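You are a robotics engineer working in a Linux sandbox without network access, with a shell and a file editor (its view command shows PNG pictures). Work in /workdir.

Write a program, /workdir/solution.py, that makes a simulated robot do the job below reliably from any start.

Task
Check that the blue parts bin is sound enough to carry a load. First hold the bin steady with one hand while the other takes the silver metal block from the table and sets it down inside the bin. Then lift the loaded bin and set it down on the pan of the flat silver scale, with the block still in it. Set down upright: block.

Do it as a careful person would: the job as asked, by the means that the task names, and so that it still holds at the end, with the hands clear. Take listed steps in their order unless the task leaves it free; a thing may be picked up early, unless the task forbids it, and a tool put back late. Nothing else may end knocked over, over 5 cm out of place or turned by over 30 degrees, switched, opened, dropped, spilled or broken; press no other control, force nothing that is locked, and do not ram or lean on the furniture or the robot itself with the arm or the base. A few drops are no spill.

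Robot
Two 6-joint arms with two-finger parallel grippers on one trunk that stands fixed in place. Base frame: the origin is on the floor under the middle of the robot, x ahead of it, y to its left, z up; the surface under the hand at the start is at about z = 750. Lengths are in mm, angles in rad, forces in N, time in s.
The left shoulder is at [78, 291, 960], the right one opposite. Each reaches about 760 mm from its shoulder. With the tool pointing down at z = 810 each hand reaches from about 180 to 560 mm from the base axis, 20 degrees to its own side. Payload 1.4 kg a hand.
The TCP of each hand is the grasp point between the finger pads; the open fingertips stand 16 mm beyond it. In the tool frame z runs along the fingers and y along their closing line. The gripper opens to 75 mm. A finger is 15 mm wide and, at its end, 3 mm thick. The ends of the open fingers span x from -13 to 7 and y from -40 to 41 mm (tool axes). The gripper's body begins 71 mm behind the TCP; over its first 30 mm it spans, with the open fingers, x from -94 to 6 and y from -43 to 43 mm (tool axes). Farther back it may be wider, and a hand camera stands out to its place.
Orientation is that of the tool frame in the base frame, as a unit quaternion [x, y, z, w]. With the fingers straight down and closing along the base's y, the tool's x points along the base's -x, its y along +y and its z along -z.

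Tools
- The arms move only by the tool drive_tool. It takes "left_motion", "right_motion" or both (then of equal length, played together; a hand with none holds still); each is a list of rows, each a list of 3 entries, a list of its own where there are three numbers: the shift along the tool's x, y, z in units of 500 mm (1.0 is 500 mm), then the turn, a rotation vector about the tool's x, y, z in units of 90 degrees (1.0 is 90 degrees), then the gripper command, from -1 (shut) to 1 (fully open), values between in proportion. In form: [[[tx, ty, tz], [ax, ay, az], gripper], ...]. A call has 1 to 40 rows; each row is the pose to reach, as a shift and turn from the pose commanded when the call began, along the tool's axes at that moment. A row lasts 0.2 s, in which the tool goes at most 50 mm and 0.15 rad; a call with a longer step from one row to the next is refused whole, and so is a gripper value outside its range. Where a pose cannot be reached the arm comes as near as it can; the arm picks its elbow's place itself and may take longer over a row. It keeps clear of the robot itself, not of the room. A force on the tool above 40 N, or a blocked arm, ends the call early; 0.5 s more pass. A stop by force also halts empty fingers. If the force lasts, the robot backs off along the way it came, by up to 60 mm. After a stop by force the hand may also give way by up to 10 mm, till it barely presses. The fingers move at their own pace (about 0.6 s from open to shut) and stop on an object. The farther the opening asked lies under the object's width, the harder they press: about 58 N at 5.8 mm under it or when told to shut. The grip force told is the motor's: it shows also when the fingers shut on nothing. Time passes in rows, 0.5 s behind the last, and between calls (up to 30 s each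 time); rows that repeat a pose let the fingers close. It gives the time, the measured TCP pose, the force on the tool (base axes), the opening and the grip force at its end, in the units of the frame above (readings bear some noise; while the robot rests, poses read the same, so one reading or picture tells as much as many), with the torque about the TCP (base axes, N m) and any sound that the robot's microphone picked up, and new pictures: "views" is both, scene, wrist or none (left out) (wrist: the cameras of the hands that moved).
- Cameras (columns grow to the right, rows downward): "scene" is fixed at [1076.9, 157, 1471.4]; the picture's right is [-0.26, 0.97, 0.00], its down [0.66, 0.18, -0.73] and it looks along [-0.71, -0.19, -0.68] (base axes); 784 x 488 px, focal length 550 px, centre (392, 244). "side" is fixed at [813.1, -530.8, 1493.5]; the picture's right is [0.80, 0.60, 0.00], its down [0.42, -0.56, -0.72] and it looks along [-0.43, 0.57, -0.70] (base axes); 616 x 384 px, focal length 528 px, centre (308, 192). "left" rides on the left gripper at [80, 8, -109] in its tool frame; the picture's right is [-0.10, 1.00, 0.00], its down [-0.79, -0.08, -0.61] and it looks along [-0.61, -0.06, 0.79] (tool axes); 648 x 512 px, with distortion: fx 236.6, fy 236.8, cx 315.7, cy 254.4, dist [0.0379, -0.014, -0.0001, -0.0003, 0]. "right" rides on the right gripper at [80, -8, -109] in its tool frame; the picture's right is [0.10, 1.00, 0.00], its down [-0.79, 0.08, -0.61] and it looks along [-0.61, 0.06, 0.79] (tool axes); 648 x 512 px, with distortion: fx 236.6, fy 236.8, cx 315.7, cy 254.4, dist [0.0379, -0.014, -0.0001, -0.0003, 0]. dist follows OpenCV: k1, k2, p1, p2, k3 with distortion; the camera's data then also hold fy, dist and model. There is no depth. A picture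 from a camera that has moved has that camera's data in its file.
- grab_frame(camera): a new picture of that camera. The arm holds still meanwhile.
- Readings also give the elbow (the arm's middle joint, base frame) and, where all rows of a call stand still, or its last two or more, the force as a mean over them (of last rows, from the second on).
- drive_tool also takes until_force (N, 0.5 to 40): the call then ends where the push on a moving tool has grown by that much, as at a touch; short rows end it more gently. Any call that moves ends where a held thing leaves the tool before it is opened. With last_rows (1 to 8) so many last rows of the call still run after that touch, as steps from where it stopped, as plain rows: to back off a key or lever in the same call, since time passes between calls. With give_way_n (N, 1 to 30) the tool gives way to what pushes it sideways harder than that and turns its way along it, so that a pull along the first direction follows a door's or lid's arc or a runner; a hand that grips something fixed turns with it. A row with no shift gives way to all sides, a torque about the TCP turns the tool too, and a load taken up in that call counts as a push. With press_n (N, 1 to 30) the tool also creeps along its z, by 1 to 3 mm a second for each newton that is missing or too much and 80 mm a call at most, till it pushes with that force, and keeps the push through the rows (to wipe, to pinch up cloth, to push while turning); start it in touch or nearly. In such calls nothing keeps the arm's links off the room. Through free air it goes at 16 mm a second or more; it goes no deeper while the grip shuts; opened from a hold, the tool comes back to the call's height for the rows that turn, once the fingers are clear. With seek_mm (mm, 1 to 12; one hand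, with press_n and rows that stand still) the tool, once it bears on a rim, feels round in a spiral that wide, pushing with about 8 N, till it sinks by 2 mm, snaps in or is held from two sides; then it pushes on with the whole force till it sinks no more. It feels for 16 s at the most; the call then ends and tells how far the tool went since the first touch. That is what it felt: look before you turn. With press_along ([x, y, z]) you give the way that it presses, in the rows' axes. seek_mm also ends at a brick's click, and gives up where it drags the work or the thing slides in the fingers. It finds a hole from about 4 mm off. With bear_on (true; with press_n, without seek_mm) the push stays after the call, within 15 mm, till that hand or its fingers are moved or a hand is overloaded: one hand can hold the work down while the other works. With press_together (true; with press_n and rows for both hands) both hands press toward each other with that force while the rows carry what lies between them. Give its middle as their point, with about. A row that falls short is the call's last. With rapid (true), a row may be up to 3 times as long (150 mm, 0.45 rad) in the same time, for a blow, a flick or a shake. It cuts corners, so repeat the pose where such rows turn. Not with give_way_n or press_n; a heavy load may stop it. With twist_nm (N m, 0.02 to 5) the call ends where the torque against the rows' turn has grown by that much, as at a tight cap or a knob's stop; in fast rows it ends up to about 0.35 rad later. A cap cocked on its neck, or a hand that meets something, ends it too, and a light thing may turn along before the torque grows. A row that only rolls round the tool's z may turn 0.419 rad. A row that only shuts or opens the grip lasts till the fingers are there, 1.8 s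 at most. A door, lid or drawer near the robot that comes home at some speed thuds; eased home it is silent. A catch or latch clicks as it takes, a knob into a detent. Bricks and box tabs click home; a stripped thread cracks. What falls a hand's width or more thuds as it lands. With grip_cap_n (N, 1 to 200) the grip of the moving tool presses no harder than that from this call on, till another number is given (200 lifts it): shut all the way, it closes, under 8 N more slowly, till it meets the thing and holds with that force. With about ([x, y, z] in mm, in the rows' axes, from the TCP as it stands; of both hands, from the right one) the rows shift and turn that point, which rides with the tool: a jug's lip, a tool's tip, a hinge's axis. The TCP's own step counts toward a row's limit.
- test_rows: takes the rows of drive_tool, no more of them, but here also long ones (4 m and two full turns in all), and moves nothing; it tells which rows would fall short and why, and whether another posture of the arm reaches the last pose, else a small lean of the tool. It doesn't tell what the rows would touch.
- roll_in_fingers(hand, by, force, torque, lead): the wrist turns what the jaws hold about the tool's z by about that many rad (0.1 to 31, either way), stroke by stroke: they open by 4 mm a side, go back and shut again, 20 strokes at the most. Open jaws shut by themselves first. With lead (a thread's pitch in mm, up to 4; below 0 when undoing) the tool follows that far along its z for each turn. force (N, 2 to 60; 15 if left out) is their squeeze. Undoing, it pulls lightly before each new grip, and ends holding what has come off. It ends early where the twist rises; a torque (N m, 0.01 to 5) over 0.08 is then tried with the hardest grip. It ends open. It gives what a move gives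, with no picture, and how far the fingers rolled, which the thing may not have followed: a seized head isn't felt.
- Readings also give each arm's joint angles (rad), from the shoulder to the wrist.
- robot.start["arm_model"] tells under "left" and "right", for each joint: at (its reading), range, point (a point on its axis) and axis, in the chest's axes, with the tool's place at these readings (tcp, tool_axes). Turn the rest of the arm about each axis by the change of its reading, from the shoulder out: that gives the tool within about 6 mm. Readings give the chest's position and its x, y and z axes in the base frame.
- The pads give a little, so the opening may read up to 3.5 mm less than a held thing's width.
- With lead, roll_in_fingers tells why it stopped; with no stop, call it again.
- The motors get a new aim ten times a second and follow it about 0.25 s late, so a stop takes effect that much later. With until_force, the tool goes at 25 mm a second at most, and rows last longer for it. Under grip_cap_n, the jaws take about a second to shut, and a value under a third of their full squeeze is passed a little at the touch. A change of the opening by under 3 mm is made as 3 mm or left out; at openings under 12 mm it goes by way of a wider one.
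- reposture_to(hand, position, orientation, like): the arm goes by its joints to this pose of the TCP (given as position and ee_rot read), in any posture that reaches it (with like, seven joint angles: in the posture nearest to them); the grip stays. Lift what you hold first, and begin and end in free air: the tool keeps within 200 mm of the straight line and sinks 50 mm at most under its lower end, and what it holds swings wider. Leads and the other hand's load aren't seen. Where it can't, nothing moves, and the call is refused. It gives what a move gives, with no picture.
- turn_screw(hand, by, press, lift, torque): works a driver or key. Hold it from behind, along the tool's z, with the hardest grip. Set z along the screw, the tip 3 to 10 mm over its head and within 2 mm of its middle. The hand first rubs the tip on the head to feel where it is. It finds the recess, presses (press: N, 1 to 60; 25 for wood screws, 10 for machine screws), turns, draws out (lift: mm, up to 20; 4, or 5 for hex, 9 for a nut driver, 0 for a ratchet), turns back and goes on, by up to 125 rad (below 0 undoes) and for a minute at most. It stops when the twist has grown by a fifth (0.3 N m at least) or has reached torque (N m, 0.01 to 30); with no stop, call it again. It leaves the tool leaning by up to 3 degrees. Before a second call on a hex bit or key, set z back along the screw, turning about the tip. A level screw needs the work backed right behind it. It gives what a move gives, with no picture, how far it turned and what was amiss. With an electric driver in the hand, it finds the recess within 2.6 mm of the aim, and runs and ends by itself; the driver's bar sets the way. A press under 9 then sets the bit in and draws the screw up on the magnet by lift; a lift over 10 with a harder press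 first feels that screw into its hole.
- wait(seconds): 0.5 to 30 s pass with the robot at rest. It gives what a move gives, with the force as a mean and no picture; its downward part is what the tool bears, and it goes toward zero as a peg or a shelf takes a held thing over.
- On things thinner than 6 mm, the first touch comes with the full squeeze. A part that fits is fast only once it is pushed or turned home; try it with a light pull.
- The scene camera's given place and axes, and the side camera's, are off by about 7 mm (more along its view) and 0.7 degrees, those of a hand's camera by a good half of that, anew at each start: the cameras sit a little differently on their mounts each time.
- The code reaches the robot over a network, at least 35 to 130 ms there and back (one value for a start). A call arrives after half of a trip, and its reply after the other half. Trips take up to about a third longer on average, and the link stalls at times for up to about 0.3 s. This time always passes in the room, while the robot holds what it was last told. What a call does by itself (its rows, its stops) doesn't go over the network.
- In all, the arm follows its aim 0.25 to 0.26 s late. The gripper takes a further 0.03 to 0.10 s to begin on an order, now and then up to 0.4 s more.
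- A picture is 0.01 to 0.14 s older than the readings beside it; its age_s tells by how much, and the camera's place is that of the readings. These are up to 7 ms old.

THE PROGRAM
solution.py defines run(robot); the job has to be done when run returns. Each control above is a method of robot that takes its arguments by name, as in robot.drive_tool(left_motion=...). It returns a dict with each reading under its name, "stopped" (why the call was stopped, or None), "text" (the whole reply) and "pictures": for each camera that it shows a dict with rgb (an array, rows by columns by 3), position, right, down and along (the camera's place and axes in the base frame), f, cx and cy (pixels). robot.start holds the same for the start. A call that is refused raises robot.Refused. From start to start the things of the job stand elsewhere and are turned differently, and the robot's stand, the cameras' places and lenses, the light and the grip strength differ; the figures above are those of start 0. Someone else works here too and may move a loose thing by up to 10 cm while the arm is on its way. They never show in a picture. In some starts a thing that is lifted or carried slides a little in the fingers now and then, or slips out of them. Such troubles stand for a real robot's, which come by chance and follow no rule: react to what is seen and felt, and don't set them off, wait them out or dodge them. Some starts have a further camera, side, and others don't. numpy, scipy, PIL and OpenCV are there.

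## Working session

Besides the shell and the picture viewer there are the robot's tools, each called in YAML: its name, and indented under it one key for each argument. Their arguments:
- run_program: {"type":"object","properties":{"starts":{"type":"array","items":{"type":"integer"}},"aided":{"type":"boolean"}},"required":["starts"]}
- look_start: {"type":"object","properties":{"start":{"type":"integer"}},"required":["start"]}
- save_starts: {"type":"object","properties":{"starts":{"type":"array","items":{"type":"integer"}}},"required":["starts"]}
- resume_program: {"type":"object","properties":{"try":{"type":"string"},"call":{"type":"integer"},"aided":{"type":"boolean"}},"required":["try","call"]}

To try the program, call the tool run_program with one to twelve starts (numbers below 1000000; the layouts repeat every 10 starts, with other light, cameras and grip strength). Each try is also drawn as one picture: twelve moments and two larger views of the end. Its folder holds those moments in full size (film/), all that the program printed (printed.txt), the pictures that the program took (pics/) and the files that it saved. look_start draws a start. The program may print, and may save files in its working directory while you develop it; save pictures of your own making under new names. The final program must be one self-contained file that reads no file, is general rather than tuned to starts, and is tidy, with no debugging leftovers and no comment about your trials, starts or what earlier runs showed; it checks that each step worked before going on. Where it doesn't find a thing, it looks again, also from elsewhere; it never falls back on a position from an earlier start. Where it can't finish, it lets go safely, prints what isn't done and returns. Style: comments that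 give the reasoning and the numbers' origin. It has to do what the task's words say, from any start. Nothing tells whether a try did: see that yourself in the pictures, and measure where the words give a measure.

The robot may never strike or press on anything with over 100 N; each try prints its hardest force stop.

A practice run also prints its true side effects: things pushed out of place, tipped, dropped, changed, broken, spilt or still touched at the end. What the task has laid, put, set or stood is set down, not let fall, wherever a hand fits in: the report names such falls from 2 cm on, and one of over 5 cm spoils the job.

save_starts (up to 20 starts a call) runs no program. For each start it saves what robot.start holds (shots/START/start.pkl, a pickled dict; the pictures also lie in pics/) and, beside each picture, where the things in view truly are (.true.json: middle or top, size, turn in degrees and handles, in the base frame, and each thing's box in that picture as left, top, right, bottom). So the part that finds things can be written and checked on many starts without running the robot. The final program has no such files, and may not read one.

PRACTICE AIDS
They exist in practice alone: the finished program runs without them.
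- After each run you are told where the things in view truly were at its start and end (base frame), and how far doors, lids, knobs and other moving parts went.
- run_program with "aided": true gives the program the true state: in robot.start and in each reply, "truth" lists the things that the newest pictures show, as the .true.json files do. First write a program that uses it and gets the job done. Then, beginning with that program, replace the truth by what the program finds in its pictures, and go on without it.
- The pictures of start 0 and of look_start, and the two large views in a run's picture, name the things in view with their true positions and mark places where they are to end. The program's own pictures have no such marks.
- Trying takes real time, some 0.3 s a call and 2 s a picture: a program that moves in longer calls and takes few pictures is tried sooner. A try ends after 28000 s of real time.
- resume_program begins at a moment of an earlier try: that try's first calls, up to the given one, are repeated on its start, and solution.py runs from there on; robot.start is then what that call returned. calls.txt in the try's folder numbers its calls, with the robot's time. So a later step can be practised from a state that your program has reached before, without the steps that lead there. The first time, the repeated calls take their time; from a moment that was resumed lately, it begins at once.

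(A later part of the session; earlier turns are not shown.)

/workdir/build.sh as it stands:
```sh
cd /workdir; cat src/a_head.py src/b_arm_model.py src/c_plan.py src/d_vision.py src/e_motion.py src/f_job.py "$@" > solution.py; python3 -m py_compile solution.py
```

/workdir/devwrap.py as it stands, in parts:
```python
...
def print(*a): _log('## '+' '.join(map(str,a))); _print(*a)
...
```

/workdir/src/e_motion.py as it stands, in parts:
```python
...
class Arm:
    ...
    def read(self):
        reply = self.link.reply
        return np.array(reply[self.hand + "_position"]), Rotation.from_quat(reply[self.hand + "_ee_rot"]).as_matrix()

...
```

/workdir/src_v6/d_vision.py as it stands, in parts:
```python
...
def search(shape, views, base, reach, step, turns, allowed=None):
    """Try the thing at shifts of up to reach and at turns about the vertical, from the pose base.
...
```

run_program:
  starts: [62,64,67,60]
  aided: true

```text
start 62: the program ran to its end; ended at 150 s after 144 calls; force stops 0; side effects: none; picture: runs/027_start62/film.png
truly, at the start (base frame, mm): blue parts bin middle [557.0, -27.0, 812.0], turned 28.0 degrees; short test block middle [474.0, -175.0, 787.0], turned -11.0 degrees; cover bin top [557.0, -27.0, 754.0], turned 28.0 degrees; parts scale pan top [713.0, 108.0, 768.0], turned -135.0 degrees; usb stick middle [352.0, -375.0, 754.0], turned -65.0 degrees; parts scale tare button middle [600.0, 142.0, 769.0], slid to -0.0 (shut 0.0, open 2.0); speed dial middle [523.0, -385.0, 804.0], turned to 70.0 degrees (shut 0.0, open 70.0); probe button middle [552.0, -354.0, 798.0], slid to -0.0 (shut 0.0, open 3.0); down button middle [573.0, -329.0, 798.0], slid to -0.0 (shut 0.0, open 3.0); power switch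 middle [609.0, -299.0, 798.0], turned to 20.0 degrees (shut 0.0, open 20.0); cycle button middle [575.0, -372.0, 798.0], slid to -0.0 (shut 0.0, open 3.0); up button middle [595.0, -347.0, 798.0], slid to -0.0 (shut 0.0, open 3.0); jog box middle [593.0, -366.0, 773.0], turned -129.0 degrees; emergency stop middle [569.0, -423.0, 815.0], slid to 0.0 (shut 0.0, open 7.0); parts scale middle [700.0, 120.0, 759.0], turned -135.0 degrees
truly, at the end (base frame, mm): blue parts bin middle [730.0, 128.0, 830.0], turned 30.0 degrees; short test block middle [762.0, 87.0, 809.0], turned 15.0 degrees; cover bin top [730.0, 128.0, 772.0], turned 30.0 degrees; parts scale pan top [713.0, 108.0, 768.0], turned -135.0 degrees; usb stick middle [352.0, -375.0, 754.0], turned -65.0 degrees; speed dial middle [523.0, -385.0, 804.0], turned to 70.0 degrees (shut 0.0, open 70.0); probe button middle [552.0, -354.0, 798.0], slid to -0.0 (shut 0.0, open 3.0); down button middle [573.0, -329.0, 798.0], slid to -0.0 (shut 0.0, open 3.0); emergency stop middle [569.0, -423.0, 815.0], slid to 0.0 (shut 0.0, open 7.0); cycle button middle [575.0, -372.0, 798.0], slid to -0.0 (shut 0.0, open 3.0); up button middle [595.0, -347.0, 798.0], slid to -0.0 (shut 0.0, open 3.0); power switch middle [609.0, -299.0, 798.0], turned to 20.0 degrees (shut 0.0, open 20.0); jog box middle [593.0, -366.0, 773.0], turned -129.0 degrees; parts scale tare button middle [600.0, 142.0, 769.0], slid to -0.0 (shut 0.0, open 2.0)
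truly, parts that move: parts scale tare button slides from 0 (shut) to 2 (open) mm: -0 at the start, -0 to -0 on the way, -0 at the end; speed dial turns from 0 (shut) to 70 (open) degrees: 70 at the start, 70 to 70 on the way, 70 at the end; probe button slides from 0 (shut) to 3 (open) mm: -0 at the start, -0 to -0 on the way, -0 at the end; down button slides from 0 (shut) to 3 (open) mm: -0 at the start, -0 to -0 on the way, -0 at the end; power switch turns from 0 (shut) to 20 (open) degrees: 20 at the start, 20 to 20 on the way, 20 at the end; cycle button slides from 0 (shut) to 3 (open) mm: -0 at the start, -0 to -0 on the way, -0 at the end; up button slides from 0 (shut) to 3 (open) mm: -0 at the start, -0 to -0 on the way, -0 at the end; emergency stop slides from 0 (shut) to 7 (open) mm: 0 at the start, 0 to 0 on the way, 0 at the end
Trouble: it slipped out of the left hand.
Done: the bin stands on the scale's pan with the block upright in it.

start 64: the program ran to its end; ended at 115 s after 103 calls; force stops 0; side effects: none; picture: runs/027_start64/film.png
truly, at the start (base frame, mm): blue parts bin middle [491.0, -56.0, 812.0], turned 77.0 degrees; short test block middle [359.0, -187.0, 787.0], turned -56.0 degrees; cover bin top [491.0, -56.0, 754.0], turned 77.0 degrees; parts scale pan top [677.0, 143.0, 768.0], turned -135.0 degrees; usb stick middle [316.0, -340.0, 754.0], turned -65.0 degrees; parts scale tare button middle [565.0, 178.0, 769.0], slid to -0.0 (shut 0.0, open 2.0); speed dial middle [488.0, -350.0, 804.0], turned to 70.0 degrees (shut 0.0, open 70.0); probe button middle [517.0, -319.0, 798.0], slid to -0.0 (shut 0.0, open 3.0); down button middle [538.0, -293.0, 798.0], slid to -0.0 (shut 0.0, open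 3.0); power switch middle [573.0, -264.0, 798.0], turned to 20.0 degrees (shut 0.0, open 20.0); cycle button middle [539.0, -337.0, 798.0], slid to -0.0 (shut 0.0, open 3.0); up button middle [560.0, -311.0, 798.0], slid to -0.0 (shut 0.0, open 3.0); jog box middle [558.0, -330.0, 773.0], turned -129.0 degrees; emergency stop middle [534.0, -387.0, 815.0], slid to 0.0 (shut 0.0, open 7.0); parts scale middle [665.0, 156.0, 759.0], turned -135.0 degrees
truly, at the end (base frame, mm): blue parts bin middle [675.0, 131.0, 830.0], turned 136.0 degrees; short test block middle [701.0, 161.0, 809.0], turned 32.0 degrees; cover bin top [675.0, 131.0, 772.0], turned 136.0 degrees; parts scale pan top [677.0, 143.0, 768.0], turned -135.0 degrees; usb stick middle [316.0, -340.0, 754.0], turned -65.0 degrees; speed dial middle [488.0, -350.0, 804.0], turned to 70.0 degrees (shut 0.0, open 70.0); probe button middle [517.0, -319.0, 798.0], slid to -0.0 (shut 0.0, open 3.0); emergency stop middle [534.0, -387.0, 815.0], slid to 0.0 (shut 0.0, open 7.0); cycle button middle [539.0, -337.0, 798.0], slid to -0.0 (shut 0.0, open 3.0); down button middle [538.0, -293.0, 798.0], slid to -0.0 (shut 0.0, open 3.0); up button middle [560.0, -311.0, 798.0], slid to -0.0 (shut 0.0, open 3.0); jog box middle [558.0, -330.0, 773.0], turned -129.0 degrees; power switch middle [573.0, -264.0, 798.0], turned to 20.0 degrees (shut 0.0, open 20.0); parts scale tare button middle [565.0, 178.0, 769.0], slid to -0.0 (shut 0.0, open 2.0); parts scale middle [665.0, 156.0, 759.0], turned -135.0 degrees
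truly, parts that move: parts scale tare button slides from 0 (shut) to 2 (open) mm: -0 at the start, -0 to -0 on the way, -0 at the end; speed dial turns from 0 (shut) to 70 (open) degrees: 70 at the start, 70 to 70 on the way, 70 at the end; probe button slides from 0 (shut) to 3 (open) mm: -0 at the start, -0 to -0 on the way, -0 at the end; down button slides from 0 (shut) to 3 (open) mm: -0 at the start, -0 to -0 on the way, -0 at the end; power switch turns from 0 (shut) to 20 (open) degrees: 20 at the start, 20 to 20 on the way, 20 at the end; cycle button slides from 0 (shut) to 3 (open) mm: -0 at the start, -0 to -0 on the way, -0 at the end; up button slides from 0 (shut) to 3 (open) mm: -0 at the start, -0 to -0 on the way, -0 at the end; emergency stop slides from 0 (shut) to 7 (open) mm: 0 at the start, 0 to 0 on the way, 0 at the end
Done: the bin stands on the scale's pan with the block upright in it.

start 67: the program ran to its end; ended at 479 s after 387 calls; force stops 0; side effects: none; picture: runs/027_start67/film.png
truly, at the start (base frame, mm): blue parts bin middle [440.0, -71.0, 812.0], turned -97.0 degrees; short test block middle [486.0, -202.0, 787.0], turned 49.0 degrees; cover bin top [440.0, -71.0, 754.0], turned -97.0 degrees; parts scale pan top [578.0, 180.0, 768.0], turned -90.0 degrees; parts scale tare button middle [474.0, 125.0, 769.0], slid to -0.0 (shut 0.0, open 2.0); parts scale middle [560.0, 180.0, 759.0], turned -90.0 degrees; usb stick middle [664.0, -417.0, 754.0], turned -20.0 degrees
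truly, at the end (base frame, mm): blue parts bin middle [581.0, 183.0, 830.0], turned -135.0 degrees; short test block middle [593.0, 169.0, 809.0], turned 14.0 degrees; cover bin top [581.0, 183.0, 772.0], turned -135.0 degrees; parts scale pan top [578.0, 180.0, 768.0], turned -90.0 degrees; parts scale tare button middle [474.0, 125.0, 769.0], slid to -0.0 (shut 0.0, open 2.0); parts scale middle [560.0, 180.0, 759.0], turned -90.0 degrees; usb stick middle [664.0, -417.0, 754.0], turned -20.0 degrees
truly, parts that move: parts scale tare button slides from 0 (shut) to 2 (open) mm: -0 at the start, -0 to -0 on the way, -0 at the end; power switch turns from 0 (shut) to 20 (open) degrees: 20 at the start, 20 to 20 on the way, 20 at the end; down button slides from 0 (shut) to 3 (open) mm: -0 at the start, -0 to -0 on the way, -0 at the end; probe button slides from 0 (shut) to 3 (open) mm: -0 at the start, -0 to -0 on the way, -0 at the end; up button slides from 0 (shut) to 3 (open) mm: -0 at the start, -0 to -0 on the way, -0 at the end; speed dial turns from 0 (shut) to 70 (open) degrees: 70 at the start, 70 to 70 on the way, 70 at the end; cycle button slides from 0 (shut) to 3 (open) mm: -0 at the start, -0 to -0 on the way, -0 at the end; emergency stop slides from 0 (shut) to 7 (open) mm: 0 at the start, 0 to 0 on the way, 0 at the end
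Trouble: it slipped out of the right hand.
Trouble: it slipped out of the right hand.
Trouble: it slipped out of the right hand.
Trouble: it slipped out of the right hand.
Trouble: it slipped out of the right hand.
Trouble: it slipped out of the right hand.
Trouble: it slipped out of the right hand.
Trouble: it slipped out of the right hand.
Done: the bin stands on the scale's pan with the block upright in it.

start 60: the program ran to its end; ended at 125 s after 116 calls; force stops 0; side effects: none; picture: runs/027_start60/film.png
truly, at the start (base frame, mm): blue parts bin middle [491.0, -40.0, 812.0], turned -103.0 degrees; short test block middle [273.0, -115.0, 787.0], turned 56.0 degrees; cover bin top [491.0, -40.0, 754.0], turned -103.0 degrees; parts scale pan top [677.0, 143.0, 768.0], turned -135.0 degrees; usb stick middle [316.0, -340.0, 754.0], turned -65.0 degrees; parts scale tare button middle [565.0, 177.0, 769.0], slid to -0.0 (shut 0.0, open 2.0); speed dial middle [488.0, -350.0, 804.0], turned to 70.0 degrees (shut 0.0, open 70.0); probe button middle [517.0, -319.0, 798.0], slid to -0.0 (shut 0.0, open 3.0); down button middle [538.0, -293.0, 798.0], slid to -0.0 (shut 0.0, open 3.0); power switch middle [573.0, -264.0, 798.0], turned to 20.0 degrees (shut 0.0, open 20.0); cycle button middle [539.0, -337.0, 798.0], slid to -0.0 (shut 0.0, open 3.0); up button middle [560.0, -312.0, 798.0], slid to -0.0 (shut 0.0, open 3.0); jog box middle [558.0, -330.0, 773.0], turned -129.0 degrees; emergency stop middle [534.0, -387.0, 815.0], slid to 0.0 (shut 0.0, open 7.0); parts scale middle [665.0, 156.0, 759.0], turned -135.0 degrees
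truly, at the end (base frame, mm): blue parts bin middle [686.0, 133.0, 830.0], turned -48.0 degrees; short test block middle [719.0, 161.0, 809.0], turned 118.0 degrees; cover bin top [686.0, 133.0, 772.0], turned -48.0 degrees; parts scale pan top [677.0, 143.0, 768.0], turned -135.0 degrees; usb stick middle [316.0, -340.0, 754.0], turned -65.0 degrees; speed dial middle [488.0, -350.0, 804.0], turned to 70.0 degrees (shut 0.0, open 70.0); probe button middle [517.0, -319.0, 798.0], slid to -0.0 (shut 0.0, open 3.0); emergency stop middle [534.0, -387.0, 815.0], slid to 0.0 (shut 0.0, open 7.0); down button middle [538.0, -293.0, 798.0], slid to -0.0 (shut 0.0, open 3.0); cycle button middle [539.0, -337.0, 798.0], slid to -0.0 (shut 0.0, open 3.0); up button middle [560.0, -312.0, 798.0], slid to -0.0 (shut 0.0, open 3.0); jog box middle [558.0, -330.0, 773.0], turned -129.0 degrees; power switch middle [573.0, -264.0, 798.0], turned to 20.0 degrees (shut 0.0, open 20.0); parts scale tare button middle [565.0, 177.0, 769.0], slid to -0.0 (shut 0.0, open 2.0); parts scale middle [665.0, 156.0, 759.0], turned -135.0 degrees
truly, parts that move: parts scale tare button slides from 0 (shut) to 2 (open) mm: -0 at the start, -0 to -0 on the way, -0 at the end; speed dial turns from 0 (shut) to 70 (open) degrees: 70 at the start, 70 to 70 on the way, 70 at the end; probe button slides from 0 (shut) to 3 (open) mm: -0 at the start, -0 to -0 on the way, -0 at the end; down button slides from 0 (shut) to 3 (open) mm: -0 at the start, -0 to -0 on the way, -0 at the end; power switch turns from 0 (shut) to 20 (open) degrees: 20 at the start, 20 to 20 on the way, 20 at the end; cycle button slides from 0 (shut) to 3 (open) mm: -0 at the start, -0 to -0 on the way, -0 at the end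; up button slides from 0 (shut) to 3 (open) mm: -0 at the start, -0 to -0 on the way, -0 at the end; emergency stop slides from 0 (shut) to 7 (open) mm: 0 at the start, 0 to 0 on the way, 0 at the end
Done: the bin stands on the scale's pan with the block upright in it.
```

```bash
cd /workdir && cat v/t50.txt; pgrep -af t50; grep -E "##|STOP|SHORT|REFUSED|SND|BUG|take|set_down" runs/027_start67/log.txt | cut -c1-170; echo; grep -E "##|STOP|SHORT|REFUSED|SND|BUG" runs/027_start6[024]/log.txt | cut -c1-200
```

```text
block [('load', 52), ('clear load', 6), ('shift load', 1), ('shift clear shift STUCK', 1)]
bin [('load', 47), ('shift load', 6), ('clear load', 5), ('clear shift load', 2)]
topple [('clear load', 24), ('clear clear load', 23), ('shift clear clear load', 5), ('clear clear clear load', 3), ('STUCK', 2), ('clear clear clear clear clear clear LOOP', 1), ('shift clear clear clear load', 1), ('shift clear clear STUCK', 1)]
inside [('STUCK', 46), ('shift STUCK', 9), ('shift shift STUCK', 3), ('clear clear load', 2)]
(100, 'topple', ['STUCK']) (486 -36 750 y-103 t0) (235 -124 768 y123 t90) [ 143.7 -224.6   18. ]
(102, 'topple', ['STUCK']) (548 -20 750 y28 t0) (467 -111 768 y62 t90) [-113.4  -43.6   18. ]
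(103, 'topple', ['clear', 'clear', 'clear', 'clear', 'clear', 'clear', 'LOOP']) (413 -58 750 y-160 t0) (266 -170 768 y87 t90) [177.1  54.4  18. ]
(107, 'block', ['shift', 'clear', 'shift', 'STUCK']) (436 -66 750 y-97 t0) (552 -179 787 y-41 t0) [ 99.  128.3  37.5]
(107, 'topple', ['shift', 'clear', 'clear', 'STUCK']) (436 -66 750 y-97 t0) (426 -190 768 y76 t90) [124.2   3.9  18. ]
12 22s take bin left open 2.8 grip [-72.    0.  108.3] 36
25 33s take block right open 35.7 grip [-0.8 -2.9 24.2] 45
  STOP stopped in row 8 (right hand): the held thing left the tool; the commanded pose is now the measured one
## Trouble: it slipped out of the right hand.
53 72s take bin left open 2.8 grip [-74.6 -32.9 102.5] 58
66 83s take block right open 35.7 grip [-2.7 -2.2 24.3] 45
75 97s set_down (420 -300 788 y-20 t0) held (420 -301 781 y-20 t0) F [1.3, -0.7, 2.8]
92 117s take block right open 35.7 grip [ 1.9 -0.7 26.6] 25
  STOP stopped in row 9 (right hand): the held thing left the tool; the commanded pose is now the measured one
## Trouble: it slipped out of the right hand.
111 140s take block right open 35.7 grip [ -1.7  -2.9 -12.4] 115
  STOP stopped in row 5 (right hand): the held thing left the tool; the commanded pose is now the measured one
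## Trouble: it slipped out of the right hand.
129 163s take block right open 35.8 grip [  2.9  -8.5 -13. ] 115
  STOP stopped in row 4 (right hand): the held thing left the tool; the commanded pose is now the measured one
## Trouble: it slipped out of the right hand.
148 188s take block right open 35.7 grip [ -0.1  -7.1 -11.4] 114
  STOP stopped in row 4 (right hand): the held thing left the tool; the commanded pose is now the measured one
## Trouble: it slipped out of the right hand.
183 246s take block right open 35.7 grip [ 0.3 -5.1 11.5] 58
  STOP stopped in row 5 (right hand): the held thing left the tool; the commanded pose is now the measured one
## Trouble: it slipped out of the right hand.
201 276s take block right open 35.7 grip [-1.2 -9.1 14.9] 59
  STOP stopped in row 6 (right hand): the held thing left the tool; the commanded pose is now the measured one
## Trouble: it slipped out of the right hand.
229 314s take block right open 35.8 grip [ 1.4 -3.6 10.6] 58
  STOP stopped in row 5 (right hand): the held thing left the tool; the commanded pose is now the measured one
## Trouble: it slipped out of the right hand.
257 352s take block right open 35.8 grip [-0.4 -4.4 11.3] 58
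267 375s set_down (420 -300 788 y-20 t0) held (421 -299 790 y-20 t0) F [-2.3, -0.1, 6.7]
284 395s take block right open 35.8 grip [ 1.1 -1.9 26.6] 25
294 412s set_down (462 -80 792 y-36 t0) held (461 -80 790 y-36 t0) F [-2.2, -0.7, 3.4]
379 471s set_down (575 179 768 y-136 t0) held (576 182 765 y-134 t1) F [-3.0, -0.6, 3.3]
## Done: the bin stands on the scale's pan with the block upright in it.

runs/027_start60/log.txt:## Done: the bin stands on the scale's pan with the block upright in it.
runs/027_start62/log.txt:  STOP(rep) stopped (left hand): the held thing left the tool; the commanded pose is now the measured one
runs/027_start62/log.txt:## Trouble: it slipped out of the left hand.
runs/027_start62/log.txt:## Done: the bin stands on the scale's pan with the block upright in it.
runs/027_start64/log.txt:## Done: the bin stands on the scale's pan with the block upright in it.
```

```bash
cd /workdir && cat > t51.py <<'EOF'
import glob,re
for f in sorted(glob.glob('runs/0[12]*/log.txt')):
    L=open(f).read().split('\n'); out=[]
    for i,l in enumerate(L):
        if 'slipped out' in l and 'Trouble' in l:
            prev=[x for x in L[:i] if re.match(r'\d+ \d+s ',x)][-1].split()[2]
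            what=[x for x in L[:i] if ' take ' in x][-1].split()[3] if prev!='watch_bin' and prev!='see_scale' else 'bin'
            nxt=[x for x in L[i:] if ' see_block ' in x]
            t=re.search(r'\[(.*?)\]',nxt[0]) if nxt else None
            out.append(f"{prev}:{'lie' if t and abs(float(t[1].split(' t')[-1]))>45 else 'up'}")
    if out: print(f.split('/')[1],' '.join(out),'|',L[-2][:30])
EOF
python3 t51.py
```

```text
010_start16 watch_block:up | ## Done: the bin stands on the
010_start24 see_block:up | ## Done: the bin stands on the
010_start30 see_block:up | ## Done: the bin stands on the
017_start32 see_scale:up | ## Done: the bin stands on the
018_start17 take:lie | ## Done: the bin stands on the
018_start22 watch_block:up see_scale:up see_scale:up | ## Done: the bin stands on the
018_start32 see_block:up | ## Done: the bin stands on the
020_start41 take:lie take:lie take:lie | ## Done: the bin stands on the
020_start42 watch_block:lie | ## Done: the bin stands on the
020_start47 take:up | ## Done: the bin stands on the
020_start49 take:up see_scale:up | ## Not done: the block does no
021_start49 see_scale:up see_scale:up see_scale:up | ## Done: the bin stands on the
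027_start62 see_scale:up | ## Done: the bin stands on the
027_start67 take:up take:lie take:lie take:lie watch_block:lie take:lie take:lie take:lie | ## Done: the bin stands on the
```

View /workdir/runs/027_start67/film.png

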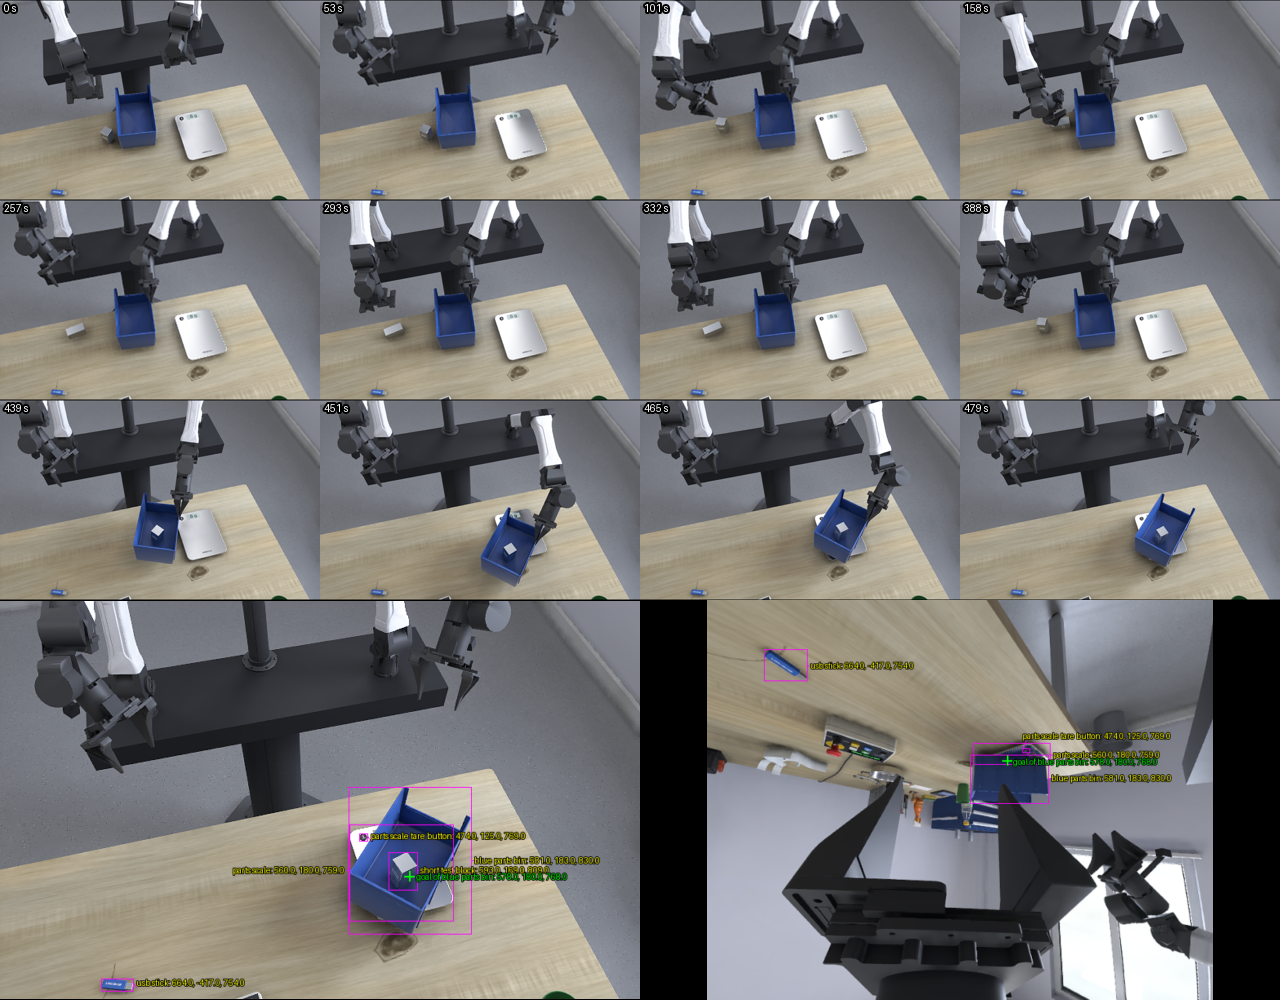

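```bash
cd /workdir && sh build.sh && cp solution.py final_b.py && rm -rf src_v7 && cp -r src src_v7 && wc -l solution.py && python3 -m pyflakes solution.py 2>&1 | head; grep -nE "open\(|pickle|truth|FAULT" solution.py
```

```text
1830 solution.py
python3.13: No module named pyflakes
```

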